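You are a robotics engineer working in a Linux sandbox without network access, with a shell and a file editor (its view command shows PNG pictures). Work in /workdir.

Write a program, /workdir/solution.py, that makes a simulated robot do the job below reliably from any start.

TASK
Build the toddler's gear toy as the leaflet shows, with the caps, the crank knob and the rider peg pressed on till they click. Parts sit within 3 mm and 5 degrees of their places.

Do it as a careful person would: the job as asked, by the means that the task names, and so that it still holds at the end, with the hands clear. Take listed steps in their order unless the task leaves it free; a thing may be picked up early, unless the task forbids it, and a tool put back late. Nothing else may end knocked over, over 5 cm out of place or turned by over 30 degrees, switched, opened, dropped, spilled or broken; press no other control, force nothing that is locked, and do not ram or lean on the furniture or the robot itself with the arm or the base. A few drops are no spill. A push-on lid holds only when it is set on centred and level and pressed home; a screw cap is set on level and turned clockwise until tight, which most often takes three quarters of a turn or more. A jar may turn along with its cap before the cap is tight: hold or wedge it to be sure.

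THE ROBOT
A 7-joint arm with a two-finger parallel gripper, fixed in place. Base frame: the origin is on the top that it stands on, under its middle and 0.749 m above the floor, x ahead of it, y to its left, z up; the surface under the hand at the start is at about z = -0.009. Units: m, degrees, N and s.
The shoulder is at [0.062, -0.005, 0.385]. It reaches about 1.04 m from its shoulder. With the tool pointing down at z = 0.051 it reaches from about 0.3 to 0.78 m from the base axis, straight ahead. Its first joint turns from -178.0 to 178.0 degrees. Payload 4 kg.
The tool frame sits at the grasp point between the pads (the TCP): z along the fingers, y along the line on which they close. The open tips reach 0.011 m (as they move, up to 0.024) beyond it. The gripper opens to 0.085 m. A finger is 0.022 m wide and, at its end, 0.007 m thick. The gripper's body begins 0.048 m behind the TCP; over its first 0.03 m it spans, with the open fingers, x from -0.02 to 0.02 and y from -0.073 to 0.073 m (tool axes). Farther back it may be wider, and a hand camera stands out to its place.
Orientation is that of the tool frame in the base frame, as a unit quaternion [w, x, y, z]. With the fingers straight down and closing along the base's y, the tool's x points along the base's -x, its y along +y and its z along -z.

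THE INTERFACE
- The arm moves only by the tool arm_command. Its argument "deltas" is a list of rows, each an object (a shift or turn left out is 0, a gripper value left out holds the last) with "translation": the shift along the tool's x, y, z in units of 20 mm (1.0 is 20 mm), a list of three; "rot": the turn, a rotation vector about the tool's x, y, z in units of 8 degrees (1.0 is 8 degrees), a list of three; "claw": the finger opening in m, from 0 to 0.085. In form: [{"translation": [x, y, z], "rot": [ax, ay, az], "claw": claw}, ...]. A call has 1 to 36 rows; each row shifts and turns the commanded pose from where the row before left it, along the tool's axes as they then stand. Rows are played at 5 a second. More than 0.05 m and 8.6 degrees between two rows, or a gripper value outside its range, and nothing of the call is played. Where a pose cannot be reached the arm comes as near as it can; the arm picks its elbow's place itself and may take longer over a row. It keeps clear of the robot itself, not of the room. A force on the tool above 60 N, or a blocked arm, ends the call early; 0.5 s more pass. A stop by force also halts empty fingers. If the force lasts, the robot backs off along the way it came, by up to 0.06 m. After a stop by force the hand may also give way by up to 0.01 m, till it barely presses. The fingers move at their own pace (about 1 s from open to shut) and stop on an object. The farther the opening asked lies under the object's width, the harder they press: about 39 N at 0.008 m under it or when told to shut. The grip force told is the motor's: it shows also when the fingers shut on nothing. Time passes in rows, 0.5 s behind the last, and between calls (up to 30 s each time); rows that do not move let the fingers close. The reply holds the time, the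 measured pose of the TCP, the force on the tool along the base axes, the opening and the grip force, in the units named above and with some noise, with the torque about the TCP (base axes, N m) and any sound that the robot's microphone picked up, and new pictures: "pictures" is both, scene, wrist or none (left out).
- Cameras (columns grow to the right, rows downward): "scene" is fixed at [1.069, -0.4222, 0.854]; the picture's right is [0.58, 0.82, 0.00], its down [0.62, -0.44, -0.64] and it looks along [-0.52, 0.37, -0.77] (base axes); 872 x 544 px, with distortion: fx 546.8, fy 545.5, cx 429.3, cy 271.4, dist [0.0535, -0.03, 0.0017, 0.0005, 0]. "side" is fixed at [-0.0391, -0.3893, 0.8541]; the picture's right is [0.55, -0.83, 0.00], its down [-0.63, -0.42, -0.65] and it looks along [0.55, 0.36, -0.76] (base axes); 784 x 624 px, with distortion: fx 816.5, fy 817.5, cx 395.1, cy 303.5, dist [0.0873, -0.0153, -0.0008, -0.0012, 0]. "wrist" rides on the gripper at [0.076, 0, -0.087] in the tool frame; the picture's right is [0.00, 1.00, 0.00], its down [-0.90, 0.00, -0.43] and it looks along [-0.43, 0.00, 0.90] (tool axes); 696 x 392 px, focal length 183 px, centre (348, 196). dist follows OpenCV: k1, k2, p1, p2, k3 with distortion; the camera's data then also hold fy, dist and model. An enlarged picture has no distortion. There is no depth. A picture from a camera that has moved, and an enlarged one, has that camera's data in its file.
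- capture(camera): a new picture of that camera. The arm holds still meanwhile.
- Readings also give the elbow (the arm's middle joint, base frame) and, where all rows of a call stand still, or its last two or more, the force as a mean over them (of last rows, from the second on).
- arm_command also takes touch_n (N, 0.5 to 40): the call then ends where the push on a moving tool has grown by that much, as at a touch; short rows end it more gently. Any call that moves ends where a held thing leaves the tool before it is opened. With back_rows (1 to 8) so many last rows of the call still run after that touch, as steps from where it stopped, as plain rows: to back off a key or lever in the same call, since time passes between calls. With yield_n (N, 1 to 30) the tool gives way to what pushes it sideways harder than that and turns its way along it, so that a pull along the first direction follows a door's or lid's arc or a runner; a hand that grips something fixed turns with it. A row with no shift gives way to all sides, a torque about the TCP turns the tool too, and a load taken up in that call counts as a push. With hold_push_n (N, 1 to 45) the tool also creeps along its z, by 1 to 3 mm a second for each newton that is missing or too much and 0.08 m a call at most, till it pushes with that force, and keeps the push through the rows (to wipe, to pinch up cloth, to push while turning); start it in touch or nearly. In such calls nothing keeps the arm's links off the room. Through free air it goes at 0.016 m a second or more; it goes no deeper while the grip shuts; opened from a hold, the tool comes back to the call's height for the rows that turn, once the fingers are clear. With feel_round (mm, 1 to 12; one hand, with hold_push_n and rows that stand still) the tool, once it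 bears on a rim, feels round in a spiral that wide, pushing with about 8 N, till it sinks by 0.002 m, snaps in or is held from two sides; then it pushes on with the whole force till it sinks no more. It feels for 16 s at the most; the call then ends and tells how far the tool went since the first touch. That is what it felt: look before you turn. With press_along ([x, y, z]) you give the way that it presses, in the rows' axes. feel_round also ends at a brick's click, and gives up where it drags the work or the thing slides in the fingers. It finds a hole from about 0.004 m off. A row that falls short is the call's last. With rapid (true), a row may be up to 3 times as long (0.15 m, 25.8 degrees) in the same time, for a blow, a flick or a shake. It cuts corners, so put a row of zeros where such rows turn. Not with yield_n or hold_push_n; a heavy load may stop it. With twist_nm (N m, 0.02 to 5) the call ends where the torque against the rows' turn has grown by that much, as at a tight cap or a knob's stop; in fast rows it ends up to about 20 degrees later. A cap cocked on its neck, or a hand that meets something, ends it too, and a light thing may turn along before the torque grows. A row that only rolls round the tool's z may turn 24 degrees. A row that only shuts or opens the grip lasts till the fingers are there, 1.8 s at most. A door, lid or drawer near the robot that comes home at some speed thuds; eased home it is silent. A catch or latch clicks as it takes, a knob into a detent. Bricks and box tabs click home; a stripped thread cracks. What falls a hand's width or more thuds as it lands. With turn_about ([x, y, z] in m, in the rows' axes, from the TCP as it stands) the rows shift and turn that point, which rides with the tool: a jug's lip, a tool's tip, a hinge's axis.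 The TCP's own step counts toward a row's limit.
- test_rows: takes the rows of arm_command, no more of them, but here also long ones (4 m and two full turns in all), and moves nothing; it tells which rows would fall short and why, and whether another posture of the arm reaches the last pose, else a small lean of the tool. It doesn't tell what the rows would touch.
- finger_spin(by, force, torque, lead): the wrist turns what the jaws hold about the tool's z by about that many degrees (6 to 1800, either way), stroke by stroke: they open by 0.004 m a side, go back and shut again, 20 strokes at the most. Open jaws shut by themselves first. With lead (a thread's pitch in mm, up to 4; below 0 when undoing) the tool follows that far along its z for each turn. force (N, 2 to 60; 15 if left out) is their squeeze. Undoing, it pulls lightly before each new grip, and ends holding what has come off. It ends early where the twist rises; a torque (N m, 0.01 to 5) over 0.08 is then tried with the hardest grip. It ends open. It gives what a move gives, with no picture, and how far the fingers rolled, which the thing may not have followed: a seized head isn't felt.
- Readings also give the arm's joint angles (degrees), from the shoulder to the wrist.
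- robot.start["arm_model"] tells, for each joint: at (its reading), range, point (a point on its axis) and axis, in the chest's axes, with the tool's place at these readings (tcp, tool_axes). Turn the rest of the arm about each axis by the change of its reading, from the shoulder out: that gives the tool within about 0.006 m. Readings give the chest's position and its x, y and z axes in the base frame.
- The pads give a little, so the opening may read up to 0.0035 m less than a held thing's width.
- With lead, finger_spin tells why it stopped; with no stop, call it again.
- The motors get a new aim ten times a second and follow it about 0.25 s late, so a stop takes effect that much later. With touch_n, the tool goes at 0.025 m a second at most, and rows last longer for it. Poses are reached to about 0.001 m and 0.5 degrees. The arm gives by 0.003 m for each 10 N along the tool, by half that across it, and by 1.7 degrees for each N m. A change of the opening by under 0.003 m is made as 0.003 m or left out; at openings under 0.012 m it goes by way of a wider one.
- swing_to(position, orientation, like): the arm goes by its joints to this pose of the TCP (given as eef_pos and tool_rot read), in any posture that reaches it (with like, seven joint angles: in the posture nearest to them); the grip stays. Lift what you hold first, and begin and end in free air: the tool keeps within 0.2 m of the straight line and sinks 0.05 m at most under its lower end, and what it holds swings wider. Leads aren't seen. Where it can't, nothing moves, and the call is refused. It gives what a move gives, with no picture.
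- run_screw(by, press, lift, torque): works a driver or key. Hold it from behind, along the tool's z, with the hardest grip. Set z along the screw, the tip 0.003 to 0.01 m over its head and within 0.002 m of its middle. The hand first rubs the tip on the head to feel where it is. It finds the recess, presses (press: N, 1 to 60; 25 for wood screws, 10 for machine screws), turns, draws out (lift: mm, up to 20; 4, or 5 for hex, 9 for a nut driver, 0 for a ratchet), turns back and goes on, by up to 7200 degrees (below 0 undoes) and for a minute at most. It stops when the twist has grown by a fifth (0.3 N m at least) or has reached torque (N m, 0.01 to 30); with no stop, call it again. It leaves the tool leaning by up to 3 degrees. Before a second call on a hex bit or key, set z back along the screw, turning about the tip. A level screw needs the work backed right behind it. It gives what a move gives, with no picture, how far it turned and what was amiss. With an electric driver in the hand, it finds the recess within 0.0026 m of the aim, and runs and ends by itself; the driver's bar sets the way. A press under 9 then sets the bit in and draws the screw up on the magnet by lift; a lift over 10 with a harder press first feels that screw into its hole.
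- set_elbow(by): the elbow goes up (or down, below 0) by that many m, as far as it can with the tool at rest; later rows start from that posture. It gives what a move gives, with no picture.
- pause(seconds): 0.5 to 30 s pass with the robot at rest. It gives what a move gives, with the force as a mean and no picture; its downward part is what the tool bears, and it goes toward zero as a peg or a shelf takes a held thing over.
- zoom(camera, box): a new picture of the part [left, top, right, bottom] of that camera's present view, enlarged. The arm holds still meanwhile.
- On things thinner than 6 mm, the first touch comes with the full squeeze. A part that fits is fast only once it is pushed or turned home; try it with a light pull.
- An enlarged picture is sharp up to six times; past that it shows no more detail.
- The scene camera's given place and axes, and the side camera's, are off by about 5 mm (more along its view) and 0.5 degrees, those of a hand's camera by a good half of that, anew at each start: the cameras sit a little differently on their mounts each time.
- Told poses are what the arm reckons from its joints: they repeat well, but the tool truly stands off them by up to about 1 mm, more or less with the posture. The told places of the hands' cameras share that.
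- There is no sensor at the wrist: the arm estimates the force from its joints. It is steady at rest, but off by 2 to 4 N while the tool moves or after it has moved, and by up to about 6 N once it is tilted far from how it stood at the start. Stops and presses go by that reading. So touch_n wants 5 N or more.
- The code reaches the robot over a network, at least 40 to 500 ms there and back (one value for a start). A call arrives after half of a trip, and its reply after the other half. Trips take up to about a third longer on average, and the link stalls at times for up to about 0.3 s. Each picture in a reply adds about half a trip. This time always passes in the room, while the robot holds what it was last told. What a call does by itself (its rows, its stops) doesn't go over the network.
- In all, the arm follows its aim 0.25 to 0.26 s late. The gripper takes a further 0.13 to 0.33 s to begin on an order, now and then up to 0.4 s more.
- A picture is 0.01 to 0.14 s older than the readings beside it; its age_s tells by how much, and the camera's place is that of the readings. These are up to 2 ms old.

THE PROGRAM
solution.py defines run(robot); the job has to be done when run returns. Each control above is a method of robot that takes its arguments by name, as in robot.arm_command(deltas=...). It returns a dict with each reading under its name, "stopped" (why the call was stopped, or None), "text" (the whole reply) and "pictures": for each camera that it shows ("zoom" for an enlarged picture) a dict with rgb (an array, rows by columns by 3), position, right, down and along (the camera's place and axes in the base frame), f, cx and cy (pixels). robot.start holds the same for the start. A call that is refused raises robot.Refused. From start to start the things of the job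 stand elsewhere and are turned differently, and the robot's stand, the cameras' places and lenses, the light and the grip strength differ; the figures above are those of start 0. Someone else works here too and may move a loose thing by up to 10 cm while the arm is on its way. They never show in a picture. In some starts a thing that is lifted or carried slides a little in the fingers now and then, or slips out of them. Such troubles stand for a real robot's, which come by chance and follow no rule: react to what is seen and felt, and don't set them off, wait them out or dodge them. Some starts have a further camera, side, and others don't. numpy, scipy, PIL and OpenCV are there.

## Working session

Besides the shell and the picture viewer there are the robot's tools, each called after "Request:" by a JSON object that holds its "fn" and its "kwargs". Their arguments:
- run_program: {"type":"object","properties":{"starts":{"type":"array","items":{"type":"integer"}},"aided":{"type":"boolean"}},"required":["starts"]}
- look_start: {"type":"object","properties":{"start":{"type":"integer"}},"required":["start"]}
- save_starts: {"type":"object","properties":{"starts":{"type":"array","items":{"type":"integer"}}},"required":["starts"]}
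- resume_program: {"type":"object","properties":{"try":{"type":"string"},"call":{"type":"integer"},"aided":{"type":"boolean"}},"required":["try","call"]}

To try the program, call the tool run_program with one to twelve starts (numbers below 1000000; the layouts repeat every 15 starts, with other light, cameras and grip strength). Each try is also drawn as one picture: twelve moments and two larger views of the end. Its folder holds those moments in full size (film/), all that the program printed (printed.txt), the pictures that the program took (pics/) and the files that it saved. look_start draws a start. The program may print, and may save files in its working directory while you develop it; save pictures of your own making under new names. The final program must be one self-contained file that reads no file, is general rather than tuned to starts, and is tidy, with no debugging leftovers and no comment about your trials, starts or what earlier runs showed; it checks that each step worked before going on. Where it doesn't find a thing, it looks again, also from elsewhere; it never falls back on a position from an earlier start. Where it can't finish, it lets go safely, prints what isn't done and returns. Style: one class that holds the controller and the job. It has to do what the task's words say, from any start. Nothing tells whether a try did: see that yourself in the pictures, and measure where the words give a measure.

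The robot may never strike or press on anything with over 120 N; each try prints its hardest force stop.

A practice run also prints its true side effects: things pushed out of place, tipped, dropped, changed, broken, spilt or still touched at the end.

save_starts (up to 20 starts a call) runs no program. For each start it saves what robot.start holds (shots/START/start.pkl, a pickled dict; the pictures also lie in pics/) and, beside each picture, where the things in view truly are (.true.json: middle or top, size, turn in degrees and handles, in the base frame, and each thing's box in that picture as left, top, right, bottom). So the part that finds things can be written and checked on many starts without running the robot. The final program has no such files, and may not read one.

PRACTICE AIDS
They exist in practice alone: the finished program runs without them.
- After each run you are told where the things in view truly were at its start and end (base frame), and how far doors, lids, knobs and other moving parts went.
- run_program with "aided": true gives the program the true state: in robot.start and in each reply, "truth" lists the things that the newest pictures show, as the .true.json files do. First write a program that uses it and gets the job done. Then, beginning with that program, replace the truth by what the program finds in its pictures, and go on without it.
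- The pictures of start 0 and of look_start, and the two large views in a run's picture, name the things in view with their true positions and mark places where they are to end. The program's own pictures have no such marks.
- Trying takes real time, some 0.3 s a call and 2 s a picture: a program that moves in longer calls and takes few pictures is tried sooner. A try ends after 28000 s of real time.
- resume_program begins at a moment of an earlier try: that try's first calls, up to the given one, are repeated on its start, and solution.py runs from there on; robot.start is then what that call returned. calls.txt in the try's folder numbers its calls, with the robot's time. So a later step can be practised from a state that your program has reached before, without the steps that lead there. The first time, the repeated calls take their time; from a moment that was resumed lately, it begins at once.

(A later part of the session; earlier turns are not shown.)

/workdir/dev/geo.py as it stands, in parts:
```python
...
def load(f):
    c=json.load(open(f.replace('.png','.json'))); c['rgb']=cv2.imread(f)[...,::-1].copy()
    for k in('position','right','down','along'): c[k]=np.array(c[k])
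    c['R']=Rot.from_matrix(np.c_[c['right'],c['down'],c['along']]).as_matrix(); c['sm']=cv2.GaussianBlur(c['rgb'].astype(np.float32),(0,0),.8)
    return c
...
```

Request:
{"fn": "run_program", "kwargs": {"starts": [202,203,204,205,206,207,208,209,210,211,212,213], "aided": false}}

```text
start 202: the program ran to its end; ended at 968 s after 550 calls; force stops 0; side effects: none; picture: runs/034_start202/film.png
truly, at the start (base frame, m): gear board middle [0.428, 0.244, 0.023], turned -124.0 degrees; toy gear middle [0.554, 0.457, 0.007], turned 147.0 degrees; toy gear middle [0.502, 0.625, 0.007], turned -2.0 degrees; toy gear middle [0.691, 0.286, 0.007], turned 139.0 degrees; toy gear middle [0.166, 0.002, 0.007], turned 143.0 degrees; toy gear middle [0.196, 0.099, 0.007], turned 112.0 degrees; toy gear middle [0.358, -0.155, 0.007], turned -132.0 degrees; peg cap middle [0.652, 0.206, 0.003], turned 39.0 degrees; peg cap middle [0.283, 0.069, 0.003], turned -114.0 degrees; peg cap middle [0.426, 0.01, 0.003], turned -40.0 degrees; peg cap middle [0.368, -0.059, 0.003], turned 57.0 degrees; peg cap middle [0.624, 0.347, 0.003], turned 102.0 degrees; peg cap middle [0.583, 0.16, 0.003], turned 85.0 degrees; crank knob middle [0.836, 0.427, 0.006], turned 90.0 degrees; rider peg middle [0.488, -0.012, 0.007], turned -25.0 degrees
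truly, at the end (base frame, m): gear board middle [0.428, 0.244, 0.023], turned -124.0 degrees; toy gear middle [0.471, 0.332, 0.029], turned -124.0 degrees; toy gear middle [0.494, 0.263, 0.029], turned 54.0 degrees; toy gear middle [0.435, 0.246, 0.029], turned 156.0 degrees; toy gear middle [0.372, 0.252, 0.029], turned 120.0 degrees; toy gear middle [0.356, 0.197, 0.029], turned 177.0 degrees; toy gear middle [0.4, 0.139, 0.029], turned 132.0 degrees; peg cap middle [0.401, 0.139, 0.051], turned 34.0 degrees; peg cap middle [0.372, 0.252, 0.051], turned -88.0 degrees; peg cap middle [0.471, 0.332, 0.051], turned 3.0 degrees; peg cap middle [0.356, 0.196, 0.051], turned 98.0 degrees; peg cap middle [0.494, 0.262, 0.051], turned 99.0 degrees; peg cap middle [0.435, 0.245, 0.051], turned 97.0 degrees; crank knob middle [0.454, 0.306, 0.055], turned -122.0 degrees; rider peg middle [0.382, 0.158, 0.058], turned -48.0 degrees

start 203: the program ran to its end; ended at 897 s after 535 calls; force stops 0; side effects: none; picture: runs/034_start203/film.png
truly, at the start (base frame, m): gear board middle [0.235, -0.227, 0.021], turned -89.0 degrees; toy gear middle [0.196, 0.025, 0.006], turned 167.0 degrees; toy gear middle [0.313, 0.238, 0.006], turned 125.0 degrees; toy gear middle [0.343, 0.051, 0.006], turned 20.0 degrees; toy gear middle [0.167, -0.535, 0.006], turned -117.0 degrees; toy gear middle [0.046, -0.453, 0.006], turned -95.0 degrees; toy gear middle [0.317, -0.459, 0.006], turned -105.0 degrees; peg cap middle [0.438, -0.165, 0.002], turned -10.0 degrees; peg cap middle [0.411, -0.092, 0.002], turned 171.0 degrees; peg cap middle [0.085, -0.252, 0.002], turned -28.0 degrees; peg cap middle [0.046, -0.192, 0.002], turned -136.0 degrees;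 peg cap middle [0.43, -0.4, 0.002], turned 76.0 degrees; peg cap middle [0.364, -0.101, 0.002], turned 10.0 degrees; crank knob middle [0.343, 0.146, 0.02], turned -122.0 degrees; rider peg middle [0.399, -0.278, 0.005], turned 166.0 degrees
truly, at the end (base frame, m): gear board middle [0.235, -0.227, 0.021], turned -89.0 degrees; toy gear middle [0.22, -0.131, 0.028], turned -86.0 degrees; toy gear middle [0.279, -0.174, 0.028], turned 90.0 degrees; toy gear middle [0.241, -0.222, 0.028], turned -19.0 degrees; toy gear middle [0.184, -0.253, 0.028], turned -164.0 degrees; toy gear middle [0.204, -0.308, 0.028], turned -77.0 degrees; toy gear middle [0.273, -0.328, 0.028], turned 167.0 degrees; peg cap middle [0.184, -0.253, 0.05], turned -27.0 degrees; peg cap middle [0.24, -0.222, 0.05], turned 145.0 degrees; peg cap middle [0.22, -0.13, 0.05], turned 38.0 degrees; peg cap middle [0.204, -0.308, 0.05], turned -134.0 degrees; peg cap middle [0.273, -0.329, 0.05], turned 63.0 degrees; peg cap middle [0.278, -0.174, 0.05], turned -2.0 degrees; crank knob middle [0.222, -0.162, 0.054], turned 90.0 degrees; rider peg middle [0.247, -0.322, 0.057], turned -123.0 degrees

start 204: the program ran to its end; ended at 865 s after 565 calls; force stops 0; side effects: none; picture: runs/034_start204/film.png
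truly, at the start (base frame, m): gear board middle [0.403, 0.0, 0.026], turned -35.0 degrees; toy gear middle [0.187, 0.121, 0.011], turned -124.0 degrees; toy gear middle [0.128, 0.232, 0.011], turned 66.0 degrees; toy gear middle [0.285, 0.23, 0.011], turned 167.0 degrees; toy gear middle [0.532, -0.392, 0.011], turned 82.0 degrees; toy gear middle [0.594, -0.119, 0.011], turned 148.0 degrees; toy gear middle [0.799, -0.08, 0.011], turned -48.0 degrees; peg cap middle [0.546, 0.073, 0.007], turned 75.0 degrees; peg cap middle [0.302, 0.329, 0.007], turned 179.0 degrees; peg cap middle [0.334, -0.109, 0.007], turned 90.0 degrees; peg cap middle [0.404, 0.275, 0.007], turned -13.0 degrees; peg cap middle [0.745, -0.193, 0.007], turned -113.0 degrees; peg cap middle [0.446, -0.229, 0.007], turned -22.0 degrees; crank knob middle [0.215, 0.373, 0.009], turned 148.0 degrees; rider peg middle [0.609, 0.064, 0.01], turned 37.0 degrees
truly, at the end (base frame, m): gear board middle [0.404, 0.0, 0.026], turned -35.0 degrees; toy gear middle [0.317, 0.045, 0.033], turned -35.0 degrees; toy gear middle [0.387, 0.066, 0.033], turned 54.0 degrees; toy gear middle [0.403, 0.006, 0.033], turned 64.0 degrees; toy gear middle [0.395, -0.056, 0.033], turned 48.0 degrees; toy gear middle [0.45, -0.074, 0.033], turned 157.0 degrees; toy gear middle [0.508, -0.03, 0.033], turned -139.0 degrees; peg cap middle [0.317, 0.045, 0.054], turned 99.0 degrees; peg cap middle [0.508, -0.03, 0.054], turned 114.0 degrees; peg cap middle [0.387, 0.066, 0.054], turned 116.0 degrees; peg cap middle [0.394, -0.057, 0.054], turned -57.0 degrees; peg cap middle [0.45, -0.074, 0.054], turned -28.0 degrees; peg cap middle [0.402, 0.007, 0.054], turned 31.0 degrees; crank knob middle [0.342, 0.027,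 0.059], turned -36.0 degrees; rider peg middle [0.488, -0.048, 0.062], turned -154.0 degrees
Trouble: the red gear slipped out of the fingers.

start 205: the program ran to its end; ended at 1021 s after 575 calls; force stops 0; side effects: none; picture: runs/034_start205/film.png
truly, at the start (base frame, m): gear board middle [0.487, 0.101, 0.022], turned -7.0 degrees; toy gear middle [0.206, 0.048, 0.006], turned -82.0 degrees; toy gear middle [0.105, 0.308, 0.006], turned 3.0 degrees; toy gear middle [0.285, 0.394, 0.006], turned 36.0 degrees; toy gear middle [0.894, -0.045, 0.006], turned 21.0 degrees; toy gear middle [0.904, 0.112, 0.006], turned -118.0 degrees; toy gear middle [0.751, 0.073, 0.006], turned 61.0 degrees; peg cap middle [0.549, 0.255, 0.002], turned -168.0 degrees; peg cap middle [0.523, 0.301, 0.002], turned -91.0 degrees; peg cap middle [0.631, 0.268, 0.002], turned -5.0 degrees; peg cap middle [0.614, 0.221, 0.002], turned -142.0 degrees; peg cap middle [0.45, 0.245, 0.002], turned -128.0 degrees; peg cap middle [0.416, -0.031, 0.002], turned 102.0 degrees; crank knob middle [0.267, 0.208, 0.02], turned 19.0 degrees; rider peg middle [0.788, -0.067, 0.006], turned 148.0 degrees; leaflet middle [0.586, 0.449, 0.126], turned -4.0 degrees
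truly, at the end (base frame, m): gear board middle [0.488, 0.101, 0.022], turned -7.0 degrees; toy gear middle [0.389, 0.1, 0.028], turned -6.0 degrees; toy gear middle [0.442, 0.152, 0.028], turned -54.0 degrees; toy gear middle [0.484, 0.108, 0.028], turned -27.0 degrees; toy gear middle [0.505, 0.048, 0.028], turned 156.0 degrees; toy gear middle [0.563, 0.059, 0.028], turned 114.0 degrees; toy gear middle [0.593, 0.125, 0.028], turned -113.0 degrees; peg cap middle [0.39, 0.1, 0.05], turned -174.0 degrees; peg cap middle [0.594, 0.125, 0.05], turned -112.0 degrees; peg cap middle [0.506, 0.048, 0.05], turned -27.0 degrees; peg cap middle [0.563, 0.059, 0.05], turned -165.0 degrees; peg cap middle [0.483, 0.107, 0.05], turned -153.0 degrees; peg cap middle [0.442, 0.152, 0.05], turned 126.0 degrees; crank knob middle [0.42, 0.097, 0.054], turned -63.0 degrees; rider peg middle [0.584, 0.102, 0.058], turned -98.0 degrees
Trouble: the green gear slipped out of the fingers.
Trouble: the orange gear slipped out of the fingers.
Trouble: the cap isn't where it was seen.

start 206: the program ran to its end; ended at 1203 s after 678 calls; force stops 0; side effects: none; picture: runs/034_start206/film.png
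truly, at the start (base frame, m): gear board middle [0.401, -0.118, 0.018], turned -168.0 degrees; toy gear middle [0.615, -0.005, 0.003], turned 109.0 degrees; toy gear middle [0.793, -0.086, 0.003], turned -91.0 degrees; toy gear middle [0.638, -0.233, 0.003], turned 19.0 degrees; toy gear middle [0.139, -0.213, 0.003], turned -172.0 degrees; toy gear middle [-0.06, -0.291, 0.003], turned -82.0 degrees; toy gear middle [0.127, -0.357, 0.003], turned -113.0 degrees; peg cap middle [0.471, -0.236, -0.001], turned -64.0 degrees; peg cap middle [0.425, -0.305, -0.001], turned -107.0 degrees; peg cap middle [0.781, -0.198, -0.001], turned -147.0 degrees; peg cap middle [0.327, -0.269, -0.001], turned 164.0 degrees; peg cap middle [0.532, -0.224, -0.001], turned 96.0 degrees; peg cap middle [0.554, -0.282, -0.001], turned -161.0 degrees; crank knob middle [0.632, -0.11, 0.001], turned 74.0 degrees; rider peg middle [0.174, -0.042, 0.002], turned 11.0 degrees
truly, at the end (base frame, m): gear board middle [0.401, -0.118, 0.018], turned -168.0 degrees; toy gear middle [0.493, -0.086, 0.025], turned -171.0 degrees; toy gear middle [0.461, -0.151, 0.025], turned -169.0 degrees; toy gear middle [0.407, -0.122, 0.025], turned 21.0 degrees; toy gear middle [0.365, -0.073, 0.025], turned -125.0 degrees; toy gear middle [0.316, -0.101, 0.025], turned 64.0 degrees; toy gear middle [0.308, -0.174, 0.025], turned 82.0 degrees; peg cap middle [0.493, -0.086, 0.046], turned -51.0 degrees; peg cap middle [0.366, -0.073, 0.046], turned -95.0 degrees; peg cap middle [0.307, -0.174, 0.046], turned 101.0 degrees; peg cap middle [0.316, -0.102, 0.046], turned -170.0 degrees; peg cap middle [0.46, -0.151, 0.046], turned 93.0 degrees; peg cap middle [0.407, -0.122, 0.046], turned -145.0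 degrees; crank knob middle [0.462, -0.091, 0.051], turned 56.0 degrees; rider peg middle [0.311, -0.147, 0.054], turned 87.0 degrees
Trouble: the purple gear can't be put there as it is held.
Trouble: the purple gear can't be put there as it is held.
Trouble: the cap slipped out of the fingers.
Trouble: the cap slipped out of the fingers.

start 207: the program ran to its end; ended at 960 s after 563 calls; force stops 0; side effects: none; picture: runs/034_start207/film.png
truly, at the start (base frame, m): gear board middle [0.338, 0.382, 0.021], turned -94.0 degrees; toy gear middle [0.338, 0.622, 0.005], turned 170.0 degrees; toy gear middle [0.244, 0.748, 0.005], turned 25.0 degrees; toy gear middle [0.493, 0.651, 0.005], turned 170.0 degrees; toy gear middle [0.195, -0.04, 0.005], turned -46.0 degrees; toy gear middle [0.356, -0.083, 0.005], turned 0.0 degrees; toy gear middle [0.45, 0.057, 0.005], turned 143.0 degrees; peg cap middle [0.16, 0.475, 0.001], turned -25.0 degrees; peg cap middle [0.491, 0.2, 0.001], turned -143.0 degrees; peg cap middle [0.49, 0.331, 0.001], turned -148.0 degrees; peg cap middle [0.508, 0.521, 0.001], turned 176.0 degrees; peg cap middle [0.212, 0.182, 0.001], turned -114.0 degrees; peg cap middle [0.504, 0.274, 0.001], turned 122.0 degrees; crank knob middle [0.45, 0.564, 0.004], turned 174.0 degrees; rider peg middle [0.335, 0.035, 0.005], turned 108.0 degrees; leaflet middle [0.686, 0.367, 0.125], turned -97.0 degrees
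truly, at the end (base frame, m): gear board middle [0.338, 0.382, 0.021], turned -94.0 degrees; toy gear middle [0.331, 0.479, 0.027], turned -92.0 degrees; toy gear middle [0.385, 0.431, 0.027], turned 39.0 degrees; toy gear middle [0.344, 0.387, 0.027], turned 96.0 degrees; toy gear middle [0.286, 0.361, 0.027], turned -13.0 degrees; toy gear middle [0.299, 0.305, 0.027], turned 101.0 degrees; toy gear middle [0.367, 0.277, 0.027], turned 161.0 degrees; peg cap middle [0.386, 0.431, 0.049], turned -46.0 degrees; peg cap middle [0.367, 0.277, 0.049], turned -116.0 degrees; peg cap middle [0.331, 0.48, 0.049], turned -121.0 degrees; peg cap middle [0.344, 0.387, 0.049], turned -172.0 degrees; peg cap middle [0.285, 0.361, 0.049], turned -118.0 degrees; peg cap middle [0.299, 0.305, 0.049], turned 127.0 degrees; crank knob middle [0.33, 0.448, 0.053], turned -160.0 degrees; rider peg middle [0.341, 0.286, 0.056], turned -19.0 degrees
Trouble: the cap isn't between the fingers.

start 208: the program ran to its end; ended at 921 s after 543 calls; force stops 0; side effects: none; picture: runs/034_start208/film.png
truly, at the start (base frame, m): gear board middle [0.462, -0.134, 0.026], turned -55.0 degrees; toy gear middle [0.395, 0.173, 0.011], turned 26.0 degrees; toy gear middle [0.178, 0.026, 0.011], turned 73.0 degrees; toy gear middle [0.305, 0.274, 0.011], turned -54.0 degrees; toy gear middle [0.591, -0.442, 0.011], turned -120.0 degrees; toy gear middle [0.751, -0.398, 0.011], turned 35.0 degrees; toy gear middle [0.74, -0.245, 0.011], turned -132.0 degrees; peg cap middle [0.561, 0.046, 0.007], turned 3.0 degrees; peg cap middle [0.594, 0.004, 0.007], turned -7.0 degrees; peg cap middle [0.661, -0.146, 0.007], turned 132.0 degrees; peg cap middle [0.607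, -0.081, 0.007], turned 131.0 degrees; peg cap middle [0.284, -0.187, 0.007], turned 56.0 degrees; peg cap middle [0.639, -0.31, 0.007], turned 157.0 degrees; crank knob middle [0.291, 0.009, 0.009], turned -143.0 degrees; rider peg middle [0.655, -0.499, 0.01], turned 42.0 degrees; leaflet middle [0.735, 0.105, 0.131], turned -52.0 degrees
truly, at the end (base frame, m): gear board middle [0.463, -0.134, 0.026], turned -55.0 degrees; toy gear middle [0.396, -0.062, 0.033], turned -55.0 degrees; toy gear middle [0.469, -0.066, 0.033], turned 79.0 degrees; toy gear middle [0.465, -0.127, 0.033], turned -136.0 degrees; toy gear middle [0.436, -0.185, 0.033], turned -52.0 degrees; toy gear middle [0.481, -0.219, 0.033], turned 138.0 degrees; toy gear middle [0.551, -0.198, 0.033], turned -157.0 degrees; peg cap middle [0.551, -0.198, 0.054], turned -21.0 degrees; peg cap middle [0.464, -0.127, 0.054], turned -31.0 degrees; peg cap middle [0.435, -0.184, 0.054], turned 123.0 degrees; peg cap middle [0.397, -0.062, 0.054], turned 116.0 degrees; peg cap middle [0.47, -0.066, 0.054], turned 77.0 degrees; peg cap middle [0.482, -0.219, 0.054], turned 163.0 degrees; crank knob middle [0.414, -0.088, 0.059], turned -61.0 degrees; rider peg middle [0.525, -0.208, 0.062], turned -135.0 degrees

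start 209: the program ran to its end; ended at 1322 s after 793 calls; force stops 0; side effects: none; picture: runs/034_start209/film.png
truly, at the start (base frame, m): gear board middle [0.297, 0.399, 0.026], turned -93.0 degrees; toy gear middle [0.275, 0.642, 0.011], turned 179.0 degrees; toy gear middle [0.206, 0.756, 0.011], turned 82.0 degrees; toy gear middle [0.403, 0.694, 0.011], turned -32.0 degrees; toy gear middle [0.245, -0.049, 0.011], turned 63.0 degrees; toy gear middle [0.112, 0.17, 0.011], turned 125.0 degrees; toy gear middle [0.341, 0.109, 0.011], turned 167.0 degrees; peg cap middle [0.444, 0.4, 0.007], turned -132.0 degrees; peg cap middle [0.465, 0.203, 0.007], turned -74.0 degrees; peg cap middle [0.154, 0.337, 0.007], turned -54.0 degrees; peg cap middle [0.104, 0.452, 0.007], turned 8.0 degrees; peg cap middle [0.439, 0.474, 0.007], turned 12.0 degrees; peg cap middle [0.398, 0.596, 0.007], turned 54.0 degrees; crank knob middle [0.436, 0.53, 0.009], turned -90.0 degrees; rider peg middle [0.497, 0.018, 0.01], turned 143.0 degrees
truly, at the end (base frame, m): gear board middle [0.297, 0.399, 0.026], turned -93.0 degrees; toy gear middle [0.288, 0.496, 0.033], turned -93.0 degrees; toy gear middle [0.344, 0.449, 0.033], turned -4.0 degrees; toy gear middle [0.302, 0.404, 0.033], turned -113.0 degrees; toy gear middle [0.244, 0.377, 0.033], turned 110.0 degrees; toy gear middle [0.106, 0.174, 0.011], turned 126.0 degrees; toy gear middle [0.341, 0.109, 0.011], turned 167.0 degrees; peg cap middle [0.444, 0.4, 0.007], turned -132.0 degrees; peg cap middle [0.465, 0.203, 0.007], turned -74.0 degrees; peg cap middle [0.154, 0.337, 0.007], turned -54.0 degrees; peg cap middle [0.104, 0.452, 0.007], turned 8.0 degrees; peg cap middle [0.439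, 0.474, 0.007], turned 12.0 degrees; peg cap middle [0.398, 0.596, 0.007], turned 54.0 degrees; crank knob middle [0.436, 0.53, 0.009], turned -90.0 degrees; rider peg middle [0.497, 0.018, 0.01], turned 143.0 degrees
Trouble: the board isn't where it was seen.
Trouble: the board isn't where it was seen.
Trouble: the board isn't where it was seen.
Trouble: the board isn't where it was seen.
Trouble: the orange gear can't be gripped so that it goes on.
Trouble: the orange gear can't be gripped so that it goes on.
Trouble: the orange gear can't be gripped so that it goes on.
Trouble: the orange gear can't be gripped so that it goes on.
Trouble: the orange gear can't be gripped so that it goes on.
Trouble: the orange gear can't be gripped so that it goes on.
Trouble: the orange gear can't be gripped so that it goes on.
Trouble: the orange gear can't be gripped so that it goes on.
Not done: the orange gear at the orange peg.
Not done: the purple gear at the purple peg.
Not done: the cap at the red peg.
Not done: the cap at the yellow peg.
Not done: the cap at the blue peg.
Not done: the cap at the green peg.
Not done: the cap at the orange peg.
Not done: the cap at the purple peg.
Not done: the knob at the red peg.
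Not done: the rider at the purple peg.

start 210: the program ran to its end; ended at 786 s after 543 calls; force stops 0; side effects: none; picture: runs/034_start210/film.png
truly, at the start (base frame, m): gear board middle [0.533, 0.035, 0.021], turned -13.0 degrees; toy gear middle [0.298, 0.085, 0.006], turned -109.0 degrees; toy gear middle [0.27, -0.074, 0.006], turned 121.0 degrees; toy gear middle [0.342, 0.244, 0.006], turned 17.0 degrees; toy gear middle [0.77, -0.096, 0.006], turned 5.0 degrees; toy gear middle [0.936, -0.027, 0.006], turned 66.0 degrees; toy gear middle [0.778, 0.016, 0.006], turned -15.0 degrees; peg cap middle [0.493, -0.137, 0.002], turned 161.0 degrees; peg cap middle [0.589, 0.154, 0.002], turned 35.0 degrees; peg cap middle [0.402, -0.087, 0.002], turned 126.0 degrees; peg cap middle [0.459, 0.193, 0.002], turned 51.0 degrees; peg cap middle [0.546, -0.183, 0.002], turned -156.0 degrees; peg cap middle [0.781, 0.149, 0.002], turned -46.0 degrees; crank knob middle [0.176, 0.271, 0.004], turned 122.0 degrees; rider peg middle [0.835, -0.222, 0.005], turned -42.0 degrees; leaflet middle [0.613, 0.377, 0.126], turned -10.0 degrees
truly, at the end (base frame, m): gear board middle [0.533, 0.035, 0.021], turned -13.0 degrees; toy gear middle [0.435, 0.044, 0.028], turned -13.0 degrees; toy gear middle [0.493, 0.089, 0.028], turned 165.0 degrees; toy gear middle [0.53, 0.041, 0.028], turned -123.0 degrees; toy gear middle [0.546, -0.022, 0.028], turned -51.0 degrees; toy gear middle [0.604, -0.016, 0.028], turned 73.0 degrees; toy gear middle [0.641, 0.047, 0.028], turned -121.0 degrees; peg cap middle [0.546, -0.021, 0.049], turned 178.0 degrees; peg cap middle [0.436, 0.044, 0.049], turned 22.0 degrees; peg cap middle [0.493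, 0.09, 0.049], turned 143.0 degrees; peg cap middle [0.529, 0.041, 0.049], turned 23.0 degrees; peg cap middle [0.604, -0.016, 0.049], turned -139.0 degrees; peg cap middle [0.641, 0.047, 0.049], turned -59.0 degrees; crank knob middle [0.466, 0.037, 0.054], turned 1.0 degrees; rider peg middle [0.628, 0.025, 0.057], turned -132.0 degrees
Trouble: the blue gear slipped out of the fingers.
Trouble: the blue gear slipped out of the fingers.

start 211: the program ran to its end; ended at 858 s after 567 calls; force stops 0; side effects: none; picture: runs/034_start211/film.png
truly, at the start (base frame, m): gear board middle [0.493, 0.267, 0.023], turned -127.0 degrees; toy gear middle [0.5, 0.551, 0.007], turned 143.0 degrees; toy gear middle [0.605, 0.512, 0.007], turned -21.0 degrees; toy gear middle [0.68, 0.443, 0.007], turned -47.0 degrees; toy gear middle [0.188, 0.252, 0.007], turned -37.0 degrees; toy gear middle [0.334, 0.117, 0.007], turned -33.0 degrees; toy gear middle [0.434, 0.01, 0.007], turned -5.0 degrees; peg cap middle [0.456, 0.447, 0.003], turned -163.0 degrees; peg cap middle [0.568, 0.109, 0.003], turned -131.0 degrees; peg cap middle [0.295, 0.37, 0.003], turned 126.0 degrees; peg cap middle [0.305, 0.274, 0.003], turned -7.0 degrees; peg cap middle [0.687, 0.212, 0.003], turned -45.0 degrees; peg cap middle [0.631, 0.237, 0.003], turned -68.0 degrees; crank knob middle [0.691, 0.57, 0.006], turned 87.0 degrees; rider peg middle [0.324, -0.145, 0.007], turned -122.0 degrees; leaflet middle [0.768, 0.088, 0.127], turned -122.0 degrees
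truly, at the end (base frame, m): gear board middle [0.493, 0.267, 0.023], turned -127.0 degrees; toy gear middle [0.541, 0.353, 0.029], turned -125.0 degrees; toy gear middle [0.559, 0.282, 0.029], turned 52.0 degrees; toy gear middle [0.501, 0.268, 0.029], turned -118.0 degrees; toy gear middle [0.437, 0.277, 0.029], turned -124.0 degrees; toy gear middle [0.419, 0.223, 0.029], turned -4.0 degrees; toy gear middle [0.461, 0.163, 0.029], turned 126.0 degrees; peg cap middle [0.56, 0.282, 0.051], turned 176.0 degrees; peg cap middle [0.541, 0.353, 0.051], turned -108.0 degrees; peg cap middle [0.419, 0.223, 0.051], turned 105.0 degrees; peg cap middle [0.461, 0.163, 0.051], turned -28.0 degrees; peg cap middle [0.437, 0.278, 0.051], turned -21.0 degrees; peg cap middle [0.501, 0.268, 0.051], turned -59.0 degrees; crank knob middle [0.523, 0.327, 0.055], turned -98.0 degrees; rider peg middle [0.445, 0.185, 0.059], turned -128.0 degrees
Trouble: the orange gear slipped out of the fingers.
Trouble: the rider slipped out of the fingers.

start 212: the program ran to its end; ended at 1091 s after 585 calls; force stops 0; side effects: none; picture: runs/034_start212/film.png
truly, at the start (base frame, m): gear board middle [0.464, 0.263, 0.022], turned -125.0 degrees; toy gear middle [0.501, 0.534, 0.007], turned 159.0 degrees; toy gear middle [0.714, 0.596, 0.007], turned 0.0 degrees; toy gear middle [0.614, 0.452, 0.007], turned 162.0 degrees; toy gear middle [0.327, 0.088, 0.007], turned -95.0 degrees; toy gear middle [0.264, 0.247, 0.007], turned 38.0 degrees; toy gear middle [0.352, -0.145, 0.007], turned -41.0 degrees; peg cap middle [0.694, 0.516, 0.003], turned 62.0 degrees; peg cap middle [0.637, 0.256, 0.003], turned -136.0 degrees; peg cap middle [0.497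, 0.01, 0.003], turned 122.0 degrees; peg cap middle [0.535, 0.129, 0.003], turned -27.0 degrees; peg cap middle [0.592, 0.082, 0.003], turned 178.0 degrees; peg cap middle [0.715, 0.274, 0.003], turned 177.0 degrees; crank knob middle [0.697, 0.383, 0.005], turned -142.0 degrees; rider peg middle [0.154, -0.016, 0.006], turned -103.0 degrees; leaflet middle [0.721, 0.002, 0.127], turned -126.0 degrees
truly, at the end (base frame, m): gear board middle [0.465, 0.263, 0.022], turned -125.0 degrees; toy gear middle [0.51, 0.349, 0.029], turned -125.0 degrees; toy gear middle [0.531, 0.279, 0.029], turned -82.0 degrees; toy gear middle [0.471, 0.264, 0.029], turned 154.0 degrees; toy gear middle [0.408, 0.271, 0.029], turned -124.0 degrees; toy gear middle [0.391, 0.216, 0.029], turned 33.0 degrees; toy gear middle [0.435, 0.158, 0.029], turned 130.0 degrees; peg cap middle [0.435, 0.158, 0.05], turned 161.0 degrees; peg cap middle [0.531, 0.28, 0.05], turned -125.0 degrees; peg cap middle [0.408, 0.272, 0.05], turned 162.0 degrees; peg cap middle [0.51, 0.349, 0.05], turned -2.0 degrees; peg cap middle [0.472, 0.264, 0.05], turned -157.0 degrees; peg cap middle [0.391, 0.217, 0.05], turned 112.0 degrees; crank knob middle [0.492, 0.324, 0.055], turned -100.0 degrees; rider peg middle [0.417, 0.179, 0.058], turned 110.0 degrees

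start 213: the program ran to its end; ended at 879 s after 542 calls; force stops 0; side effects: none; picture: runs/034_start213/film.png
truly, at the start (base frame, m): gear board middle [0.454, 0.293, 0.027], turned 10.0 degrees; toy gear middle [0.177, 0.24, 0.012], turned -87.0 degrees; toy gear middle [0.037, 0.257, 0.012], turned 134.0 degrees; toy gear middle [0.13, 0.455, 0.012], turned -62.0 degrees; toy gear middle [0.862, 0.214, 0.012], turned 8.0 degrees; toy gear middle [0.872, 0.449, 0.012], turned 68.0 degrees; toy gear middle [0.68, 0.474, 0.012], turned -163.0 degrees; peg cap middle [0.481, 0.459, 0.008], turned 39.0 degrees; peg cap middle [0.423, 0.124, 0.008], turned 13.0 degrees; peg cap middle [0.719, 0.233, 0.008], turned -91.0 degrees; peg cap middle [0.302, 0.443, 0.008], turned 82.0 degrees; peg cap middle [0.751, 0.185, 0.008], turned -110.0 degrees; peg cap middle [0.539, 0.484, 0.008], turned -168.0 degrees; crank knob middle [0.212, 0.331, 0.01], turned 0.0 degrees; rider peg middle [0.673, 0.209, 0.011], turned 86.0 degrees
truly, at the end (base frame, m): gear board middle [0.454, 0.293, 0.027], turned 10.0 degrees; toy gear middle [0.36, 0.263, 0.034], turned 8.0 degrees; toy gear middle [0.395, 0.328, 0.034], turned 99.0 degrees; toy gear middle [0.449, 0.297, 0.034], turned -102.0 degrees; toy gear middle [0.486, 0.247, 0.034], turned 132.0 degrees; toy gear middle [0.539, 0.274, 0.034], turned 101.0 degrees; toy gear middle [0.549, 0.346, 0.034], turned -99.0 degrees; peg cap middle [0.361, 0.263, 0.056], turned 34.0 degrees; peg cap middle [0.487, 0.247, 0.056], turned 23.0 degrees; peg cap middle [0.539, 0.274, 0.056], turned -81.0 degrees; peg cap middle [0.395, 0.328, 0.056], turned 61.0 degrees; peg cap middle [0.549,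 0.346, 0.056], turned -85.0 degrees; peg cap middle [0.448, 0.297, 0.056], turned -172.0 degrees; crank knob middle [0.391, 0.268, 0.06], turned -125.0 degrees; rider peg middle [0.545, 0.32, 0.064], turned -116.0 degrees
```

View /workdir/runs/034_start209/film.png

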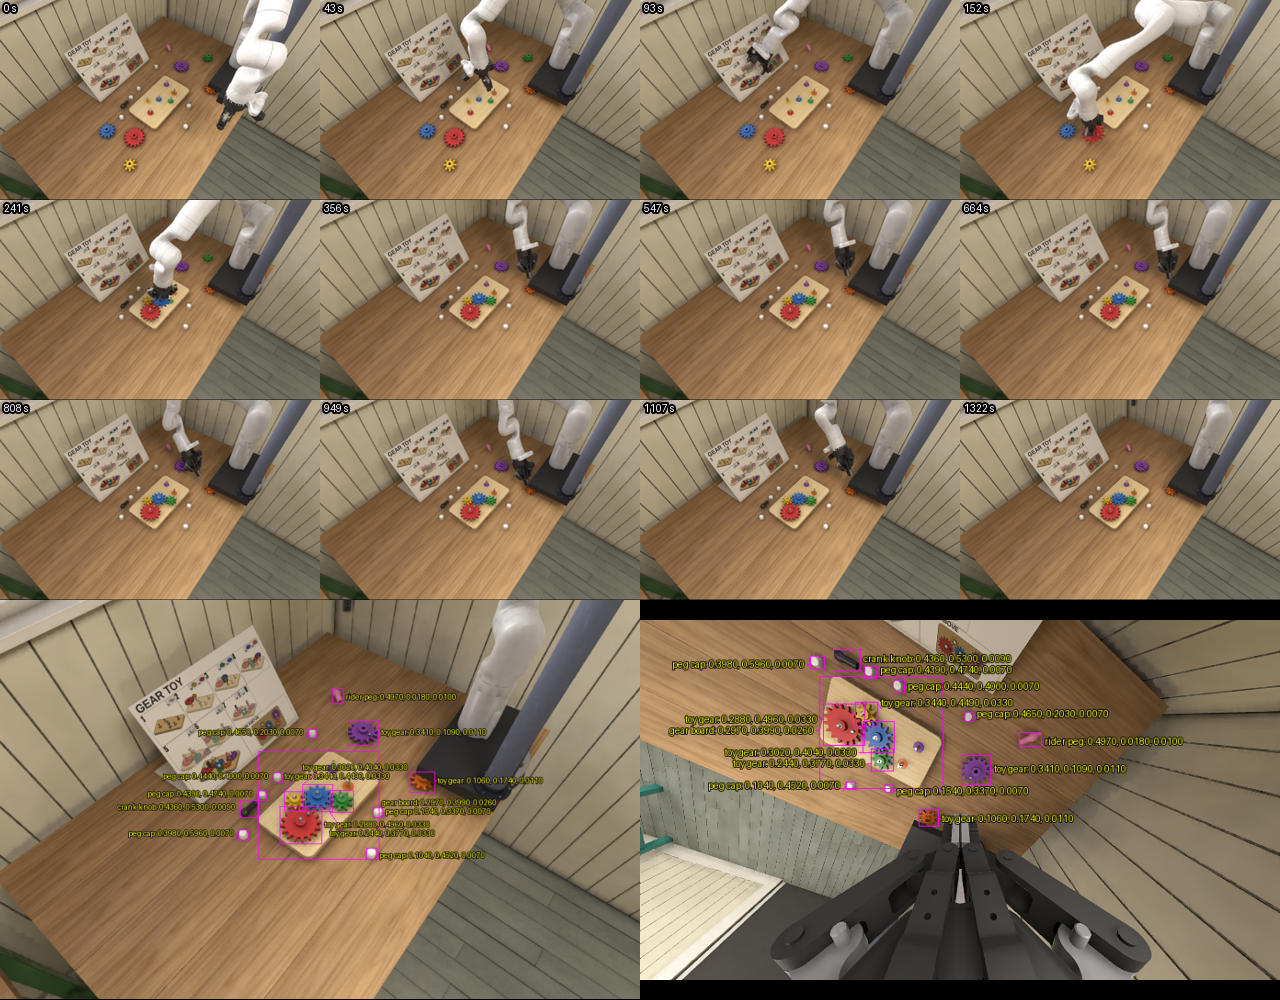

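```bash
cd /workdir; cp solution.py dev/bak/solution_034.py; ls runs/034_start209 runs/034_start209/film; ls runs/034_start209/pics | wc -l; sed -n 1,75p runs/034_start209/calls.txt | cut -c1-110 | awk '{printf "%s | ", $0} END {print ""}' | cut -c1-3500; cat dev/dbg.py | head -120; cat dev/x2.py dev/x5.py
```

```text
runs/034_start209:
calls.txt
film
film.png
pics
printed.txt
solution.py

runs/034_start209/film:
00_0s.png
01_43s.png
02_93s.png
03_152s.png
04_241s.png
05_356s.png
06_547s.png
07_664s.png
08_808s.png
09_949s.png
10_1107s.png
11_1322s.png
410
1 0.1 s capture | 2 0.2 s capture | 3 4.9 s swing_to | 4 6.0 s pause | 5 6.1 s capture | 6 6.2 s zoom | 7 9.1 s swing_to | 8 10.2 s pause | 9 10.2 s zoom | 10 18.2 s swing_to | 11 19.3 s pause | 12 19.4 s zoom | 13 19.6 s capture | 14 19.8 s capture | 15 28.1 s swing_to | 16 29.2 s pause | 17 29.2 s capture | 18 29.4 s zoom | 19 32.2 s swing_to | 20 33.2 s pause | 21 33.3 s zoom | 22 41.3 s swing_to | 23 42.4 s pause | 24 42.4 s zoom | 25 42.7 s capture | 26 42.8 s capture | 27 51.1 s swing_to | 28 52.2 s pause | 29 52.3 s capture | 30 52.5 s zoom | 31 56.1 s swing_to | 32 57.2 s pause | 33 57.3 s zoom | 34 65.5 s swing_to | 35 66.6 s pause | 36 66.7 s zoom | 37 66.9 s capture | 38 67.0 s capture | 39 75.4 s swing_to | 40 76.5 s pause | 41 76.6 s capture | 42 76.8 s zoom | 43 82.2 s swing_to | 44 87.5 s swing_to | 45 88.5 s pause | 46 88.7 s zoom | 47 93.2 s swing_to | 48 97.2 s swing_to | 49 98.3 s pause | 50 98.4 s zoom | 51 98.6 s capture | 52 98.8 s capture | 53 106.8 s swing_to | 54 107.8 s pause | 55 107.9 s capture | 56 108.1 s zoom | 57 111.2 s swing_to | 58 112.3 s pause | 59 112.4 s zoom | 60 117.9 s swing_to | 61 119.0 s pause | 62 119.1 s zoom | 63 126.4 s swing_to | 64 127.5 s pause | 65 127.6 s zoom | 66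 135.6 s swing_to | 67 136.7 s pause | 68 136.8 s capture | 69 137.1 s zoom | 70 139.3 s arm_command | 71 142.9 s swing_to | 72 144.0 s pause | 73 144.1 s zoom | 74 147.4 s arm_command | 75 147.4 s zoom | 


import time as _time, sys as _sys, pickle as _pickle, traceback as _tb
np.set_printoptions(precision=2, suppress=True, linewidth=200)
_STD = ('time','eef_pos','tool_rot','wrist_force','moment','opening','grip_force','joint angles','elbow','chest position','chest axes','truth','mean force')
class Debug(GearToyJob):
    ATTEMPTS = 8
    def __init__(s, robot, state=None):
        s.f = open('log.txt', 'w'); s.n = 0; s.t = 0; s.depth = 0; s.calls = 0; s.count = 0
        if state is None:
            _pickle.dump(robot.start, open('start.pkl', 'wb')); super().__init__(robot)
        else:
            import os; now = robot.start
            robot.start = _pickle.load(open(os.path.dirname(state) + '/start.pkl', 'rb')); _pickle.dump(robot.start, open('start.pkl', 'wb'))
            super().__init__(robot); s.__dict__.update(_pickle.load(open(state, 'rb')))
            s.clicked |= set(s.__dict__.get('done', []))
            s.calls = int(state.split('state')[-1][:-4]); s.take_readings(robot.pause(seconds=0.5))
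    def log(s, *a):
        print(f'[{s.calls} {s.t:.0f}]', *a, file=s.f); s.f.flush()
    def ps(s, p):
        return f'{p[:3,3]} yaw {s.yaw_of(p):.1f} lean {s.lean_of(p):.1f}'
    def view_of(s, picture, camera):
        s.calls += 1
        return super().view_of(picture, camera)
    def take_readings(s, r):
        super().take_readings(r); s.t = r['time']; s.calls += r is not s.robot.start
        extra = [l for l in r['text'].split('\n') if l.split(':')[0] not in _STD and l and not l.startswith('joints allow') and r is not s.robot.start]
        who = [f.name for f in _tb.extract_stack()[:-1] if f.name not in ('command', 'carry')][-3:]
        s.log('   ', '/'.join(who), s.tool[:3,3], f'sl {180-s.lean_of(s.tool):.0f} F', s.force, f'o {s.opening:.1f} g {r["grip_force"]}', s.joints.round().astype(int) if 'swing' in who else '', (r.get('stopped') or '')[:60], [e for e in extra if not e.startswith('stopped')] or '')
    def swing(s, joints, tool=None, halvings=4):
        if halvings < 4: s.log('HALVED', halvings, joints.round())
        super().swing(joints, tool, halvings)
    def has_colour(s, name, pose, v):
        i = (s.silhouette(name, pose, v) & v.free) > 0; s.log('colour', name, f'{s.tinted(v, name)[i].mean():.2f}')
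        return super().has_colour(name, pose, v)
    def measure(s, part):
        s.hush = True; r = super().measure(part); s.hush = False
        s.draw(part.name, part.pose, part.views[0], f'measure {r}'); s.log(f'  o{s.n:03d} MEASURED', r, part.name, s.ps(part.pose), 'tilted' * int(part.tilted), ' '.join(s.sups)); s.sups = []
        return r
    hush = False; sups = []
    def draw(s, name, pose, v, tag):
        im = v.rgb.copy(); im[v.free == 0] = im[v.free == 0] * .8 + (0, 0, 40); im = np.ascontiguousarray(im.clip(0, 255).astype(np.uint8))
        try:
            for p in s.project(v, s.moved(pose, s.edges(name, pose, v)[:, :3])): cv2.circle(im, tuple(int(x) for x in np.round(p * 16)), 14, (0, 255, 255), -1, cv2.LINE_AA, 4)
        except Exception as e: pass
        cv2.putText(im, tag, (60, 14), 0, .5, (255, 255, 0)); s.n += 1
        cv2.imwrite(f'o{s.n:03d}.jpg', im[..., ::-1], [1, 85])
    def refine(s, name, pose, views, spread, *a, **k):
        p, sup = super().refine(name, pose, views, spread, *a, **k)
        s.count += 1
        return (p, sup) if s.depth else s.report(name, pose, views, p, sup)
    def locate(s, name, pose, view, *a):
        s.depth = 1; s.count = 0
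        p, sup = super().locate(name, pose, view, *a); s.depth = 0
        return s.report(name, pose, [view], p, sup, 'WIDE' * (s.count > 1))
    def report(s, name, pose, views, p, sup, note=''):
        who = '/'.join([f.name for f in _tb.extract_stack()[:-2] if f.name[0] != '<'][-2:])
        if s.hush: s.sups = s.sups + [f'{sup:.2f}@{s.lean_of(p):.0f}']; return p, sup
        quiet = 'measure_board' in who and name != 'board'
        if not quiet: s.draw(name, p, views[-1], f'{who} {name} {sup:.2f}')
        if not quiet or sup: s.log(f'  o{s.n:03d}', who, name, f'sup {sup:.2f}', s.ps(p), 'd', p[:3,3] - pose[:3,3], Rotation.from_matrix(p[:3,:3] @ pose[:3,:3].T).as_rotvec(degrees=True), note)
        return p, sup
    def notice(s, views):
        t = _time.time(); super().notice(views)
        s.log('notice', [v.camera for v in views], f'{_time.time()-t:.1f}s', '; '.join(f'{p.name} {p.pose[0,3]:.0f},{p.pose[1,3]:.0f} {p.overlap:.2f}' for p in sorted(s.loose, key=lambda p: p.name)))
    def choose(s, part, *a):
        t = _time.time(); g, rest = super().choose(part, *a)
        if g is None: s.log('choose NONE', part.name, s.ps(part.pose)); return g, rest
        s.log('choose', part.name, s.ps(part.pose), 'tool', s.ps(g.tool), f'cost {g.cost:.1f}', 'direct' if rest is None else f'stage lean {s.lean_of(rest[0]):.0f}', f'{_time.time()-t:.1f}s')
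        return g, rest
    def do_step(s, name, colour):
        s.log('=====', name, colour)
        _pickle.dump({k: v for k, v in s.__dict__.items() if k in ('mounts', 'gains', 'table', 'board', 'leaflet', 'held', 'fitted', 'clicked', 'table_points')} | {'loose': [Record(name=p.name, pose=p.pose, overlap=p.overlap, views=[], guesses=p.guesses) for p in s.loose]}, open(f'state{s.calls}.pkl', 'wb'))
        try: return super().do_step(name, colour)
        except RuntimeError as e:
            s.log('!!!!!', e); print(s.calls, end=' '); raise
    def get_ready(s):
        super().get_ready(); s.log('ready', s.ps(s.board), 'mount', s.mounts['wrist'][:3,3], 'leaflet', s.ps(s.leaflet))


def run(robot):
    job = Debug(robot)
    job.build()
    print('END', 14 - len(job.to_do()), 'of 14, t', job.t, 'calls', job.calls)


CANDS = [('029_start17', 686), ('029_start25', 510), ('029_start27', 580), ('029_start29', 715), ('029_start26', 37)]
def run(robot):
    def t_of(run, n):
        for l in open(f'/workdir/runs/{run}/log.txt'):
            if l.startswith(f'[{n} '): t = float(l.split()[1][:-1])
        return t
    name, n = min(CANDS, key=lambda c: abs(t_of(*c) - robot.start['time']))
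    print(name, n, robot.start['time'])
    job = Debug(robot, f'/workdir/runs/{name}/state{n}.pkl')
    job.step = job.to_do()[0]
    job.persist(job.recover)
    for _ in range(STEPS_TO_RUN):
        if not job.to_do() or not job.persist(job.do_step, *job.to_do()[0]): break
    job.persist(job.withdraw)
    print('END', 14 - len(job.to_do()), 'of 14, t', job.t, 'calls', job.calls)
STEPS_TO_RUN = 1


def run(robot):
    if int(abs(robot.start['eef_pos'][0]) * 1e4) % 2: robot.start['pictures'].pop('side', None)
    job = Debug(robot)
    job.build()
    print('END', 14 - len(job.to_do()), 'of 14, t', job.t, 'calls', job.calls, job.fixed_cameras)
```

```bash
cd /workdir; ls runs/034_start209/pics | grep png | tr '\n' ' ' | cut -c1-1800; echo; sed -n 170,260p runs/034_start209/calls.txt | awk '{printf "%s:%s ", $1, $4} END {print ""}'; cat dev/mont.py; cat dev/off.py
```

```text
000_scene.png 000_side.png 000_wrist.png 001_scene.png 002_side.png 006_wrist.png 007_zoom.png 010_zoom.png 014_zoom.png 015_scene.png 016_side.png 020_wrist.png 021_zoom.png 025_zoom.png 029_zoom.png 030_scene.png 031_side.png 035_wrist.png 036_zoom.png 040_zoom.png 044_zoom.png 045_scene.png 046_side.png 050_wrist.png 051_zoom.png 057_zoom.png 063_zoom.png 064_scene.png 065_side.png 069_wrist.png 070_zoom.png 073_zoom.png 077_zoom.png 081_zoom.png 085_wrist.png 086_zoom.png 091_zoom.png 093_zoom.png 099_zoom.png 103_zoom.png 111_zoom.png 112_zoom.png 115_wrist.png 116_zoom.png 121_zoom.png 123_zoom.png 129_zoom.png 132_zoom.png 140_zoom.png 141_zoom.png 145_wrist.png 146_zoom.png 150_zoom.png 152_zoom.png 163_zoom.png 166_zoom.png 174_zoom.png 175_zoom.png 183_wrist.png 184_zoom.png 188_zoom.png 193_zoom.png 195_zoom.png 202_zoom.png 205_zoom.png 212_zoom.png 213_zoom.png 214_scene.png 215_side.png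 218_scene.png 219_side.png 222_wrist.png 226_wrist.png 233_wrist.png 234_zoom.png 244_wrist.png 245_zoom.png 255_wrist.png 256_zoom.png 259_zoom.png 269_wrist.png 270_zoom.png 273_zoom.png 283_wrist.png 284_zoom.png 287_zoom.png 297_wrist.png 298_zoom.png 301_zoom.png 309_scene.png 310_side.png 313_wrist.png 314_zoom.png 317_zoom.png 327_wrist.png 328_zoom.png 331_zoom.png 340_wrist.png 341_zoom.png 345_zoom.png 354_wrist.png 355_zoom.png 358_zoom.png 368_wrist.png 369_zoom.png 372_zoom.png 382_wrist.png 383_zoom.png 391_scene.png 392_side.png 395_wrist.png 396_zoom.png 399_zoom.png 408_wrist.png 409_zoom.png 413_zoom.png 422_wrist.png 423_zoom.png 426_zoom.png 436_wrist.png 437_zoom.png 440_zoom.png 449_wrist.png 450_zoom.png 460_wrist.png 461_zoom.png 464_zoom.png 472_scene.png 473_side.png 476_wrist.png 477_zoom.png 480_zoom.png 489_wrist.png 490_zoom.png 493_zoom.png 50

170:pause 171:zoom 172:swing_to 173:pause 174:zoom 175:arm_command 176:arm_command 177:arm_command 178:pause 179:arm_command 180:arm_command 181:zoom 182:zoom 183:capture 184:capture 185:swing_to 186:pause 187:capture 188:capture 189:swing_to 190:pause 191:capture 192:swing_to 193:swing_to 194:pause 195:capture 196:swing_to 197:swing_to 198:swing_to 199:swing_to 200:pause 201:capture 202:zoom 203:arm_command 204:swing_to 205:pause 206:arm_command 207:arm_command 208:arm_command 209:swing_to 210:pause 211:capture 212:zoom 213:arm_command 214:swing_to 215:pause 216:arm_command 217:arm_command 218:arm_command 219:swing_to 220:pause 221:capture 222:zoom 223:swing_to 224:pause 225:zoom 226:arm_command 227:swing_to 228:pause 229:arm_command 230:arm_command 231:arm_command 232:swing_to 233:pause 234:capture 235:zoom 236:swing_to 237:pause 238:zoom 239:arm_command 240:swing_to 241:pause 242:arm_command 243:arm_command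 244:arm_command 245:swing_to 246:pause 247:capture 248:zoom 249:swing_to 250:pause 251:zoom 252:arm_command 253:swing_to 254:pause 255:arm_command 256:arm_command 257:arm_command 258:swing_to 259:pause 260:capture 
#!/usr/bin/env python3
import sys,glob
from PIL import Image,ImageDraw
d=sys.argv[1]; cols=int(sys.argv[2]); sc=float(sys.argv[3]); ims=[]
for a in sys.argv[4:]:
    fs=[a] if a.endswith('.png') or a.endswith('.jpg') else sorted(glob.glob(f'{d}/pics/{int(a):03d}_*.png'))
    for f in fs:
        im=Image.open(f).convert('RGB'); im=im.resize((int(im.width*sc),int(im.height*sc)),Image.LANCZOS); ImageDraw.Draw(im).text((3,3),a.split('/')[-1],fill=(0,255,255)); ims.append(im)
w=max(i.width for i in ims); h=max(i.height for i in ims)
o=Image.new('RGB',(w*cols,h*((len(ims)+cols-1)//cols)))
for k,i in enumerate(ims): o.paste(i,(w*(k%cols),h*(k//cols)))
o.save('/workdir/tmp/m.png')
import sys,pickle,json,glob,time,types
exec(open('/workdir/dev/p1_head.py').read()+open('/workdir/dev/p2_vision.py').read()+open('/workdir/dev/p3_arm.py').read()+(open('/workdir/dev/p4_job.py').read() if glob.glob('/workdir/dev/p4_job.py') else ''))
np.set_printoptions(precision=2,suppress=True,linewidth=200)
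def job(s):
    st=pickle.load(open(f'/workdir/shots/{s}/start.pkl','rb')); return GearToyJob(types.SimpleNamespace(start=st))
def pic(run,n):
    f=glob.glob(f'/workdir/runs/{run}/pics/{n:03d}_*.png')[0]; d=json.load(open(f[:-4]+'.json')); d['rgb']=cv2.imread(f)[...,::-1]; return d
def wview(j,run,n,opening=85):
    j.opening=opening; return j.view_of(pic(run,n),'wrist')
def draw(j,name,pose,v,fn,k=2,edges=None):
    im=v.rgb.copy(); im[v.free==0]=im[v.free==0]*.7+(0,0,60); im=cv2.resize(im,None,fx=k,fy=k,interpolation=cv2.INTER_CUBIC).clip(0,255).astype(np.uint8)
    e=j.edges(name,pose,v) if edges is None else edges
    for p in j.project(v,j.moved(pose,e[:,:3])): cv2.circle(im,tuple(np.round(((p+.5)*k-.5)*16).astype(int)),16,(0,255,255),-1,cv2.LINE_AA,4)
    cv2.imwrite(fn,im[...,::-1])
import re,os
class Run:
    """a finished try: pictures by call number, logged fits and states"""
    def __init__(r,name):
        r.name=name; d=r.d=f'/workdir/runs/{name}'
        calls=[int(l.split()[0]) for l in open(d+'/calls.txt') if 'zoom' in l or 'capture' in l]
        pics=sorted(int(os.path.basename(f).split('_')[0]) for f in glob.glob(d+'/pics/*.png') if not os.path.basename(f).startswith('000'))
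        r.pic=dict(zip(calls,pics)); r.fits=[]; r.at={}; o=85; q=None
        for l in open(d+'/log.txt'):
            m=re.match(r'\[(\d+) ',l)
            if not m: continue
            n=int(m[1]); m=re.search(r' o ([\d.]+) g [-\d.]+ (\[[^\]\']*\])?',l)
            if m: o=float(m[1]); q=np.array(m[2][1:-1].split(),float) if m[2] else q
            r.at[n]=r.at[n+1]=(o,q)
            m=re.search(r'o(\d+) (\S+) (\w+) sup ([\d.]+) \[([^\]]*)\] yaw (\S+) lean (\S+)',l)
            if m: r.fits.append(Record(call=n,o=m[1],who=m[2],name=m[3],sup=float(m[4]),p=np.array(m[5].split(),float),yaw=float(m[6]),lean=float(m[7])))
        r.states=sorted(int(f.split('state')[-1][:-4]) for f in glob.glob(d+'/state*'))
    def job(r,n):
        j=GearToyJob(types.SimpleNamespace(start=pickle.load(open(r.d+'/start.pkl','rb'))))
        k=[s for s in r.states if s<n]
        if k: j.__dict__.update(pickle.load(open(f'{r.d}/state{k[-1]}.pkl','rb')))
        if n in r.at:
            j.opening,q=r.at[n]; j.joints=j.joints if q is None else q
        return j
    def view(r,j,n,cam='wrist'):
        if n in r.at:
            j.opening,q=r.at[n]; j.joints=j.joints if q is None else q
        if cam!='wrist': j.tool=j.forward(j.joints[None])[2][0]
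        v=j.view_of(pic(r.name,r.pic[n]),cam); j.tool=v.tool; return v
```

View /workdir/runs/034_start209/film/05_356s.png

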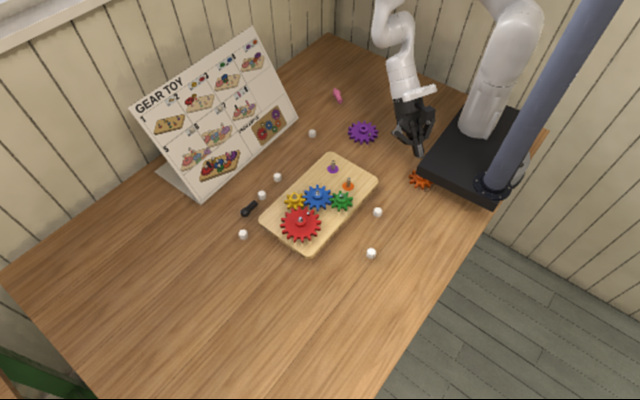

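```bash
cd /workdir; python3 dev/mont.py runs/034_start209 2 0.9 233 234 255 259 010 014; python3 - <<'E'
import json,glob
import numpy as np
for s in range(35):
    fs=glob.glob(f'/workdir/shots/{s}/pics/*.true.json')
    if not fs: continue
    for f in fs:
        d=json.load(open(f))
        d=d if isinstance(d,list) else d.get('things',d)
        b=[t for t in d if 'board' in str(t.get('name',t.get('what','')))]
        if b: print(s,s%15,{k:v for k,v in b[0].items() if k in('middle','turn','turned')}); break
E
```

```text
0 0 {}
1 1 {}
2 2 {}
3 3 {}
4 4 {}
5 5 {}
6 6 {}
7 7 {}
8 8 {}
9 9 {}
10 10 {}
11 11 {}
12 12 {}
13 13 {}
14 14 {}
15 0 {}
16 1 {}
17 2 {}
18 3 {}
19 4 {}
20 5 {}
21 6 {}
22 7 {}
23 8 {}
24 9 {}
25 10 {}
26 11 {}
27 12 {}
28 13 {}
29 14 {}
30 0 {}
31 1 {}
32 2 {}
33 3 {}
34 4 {}
```

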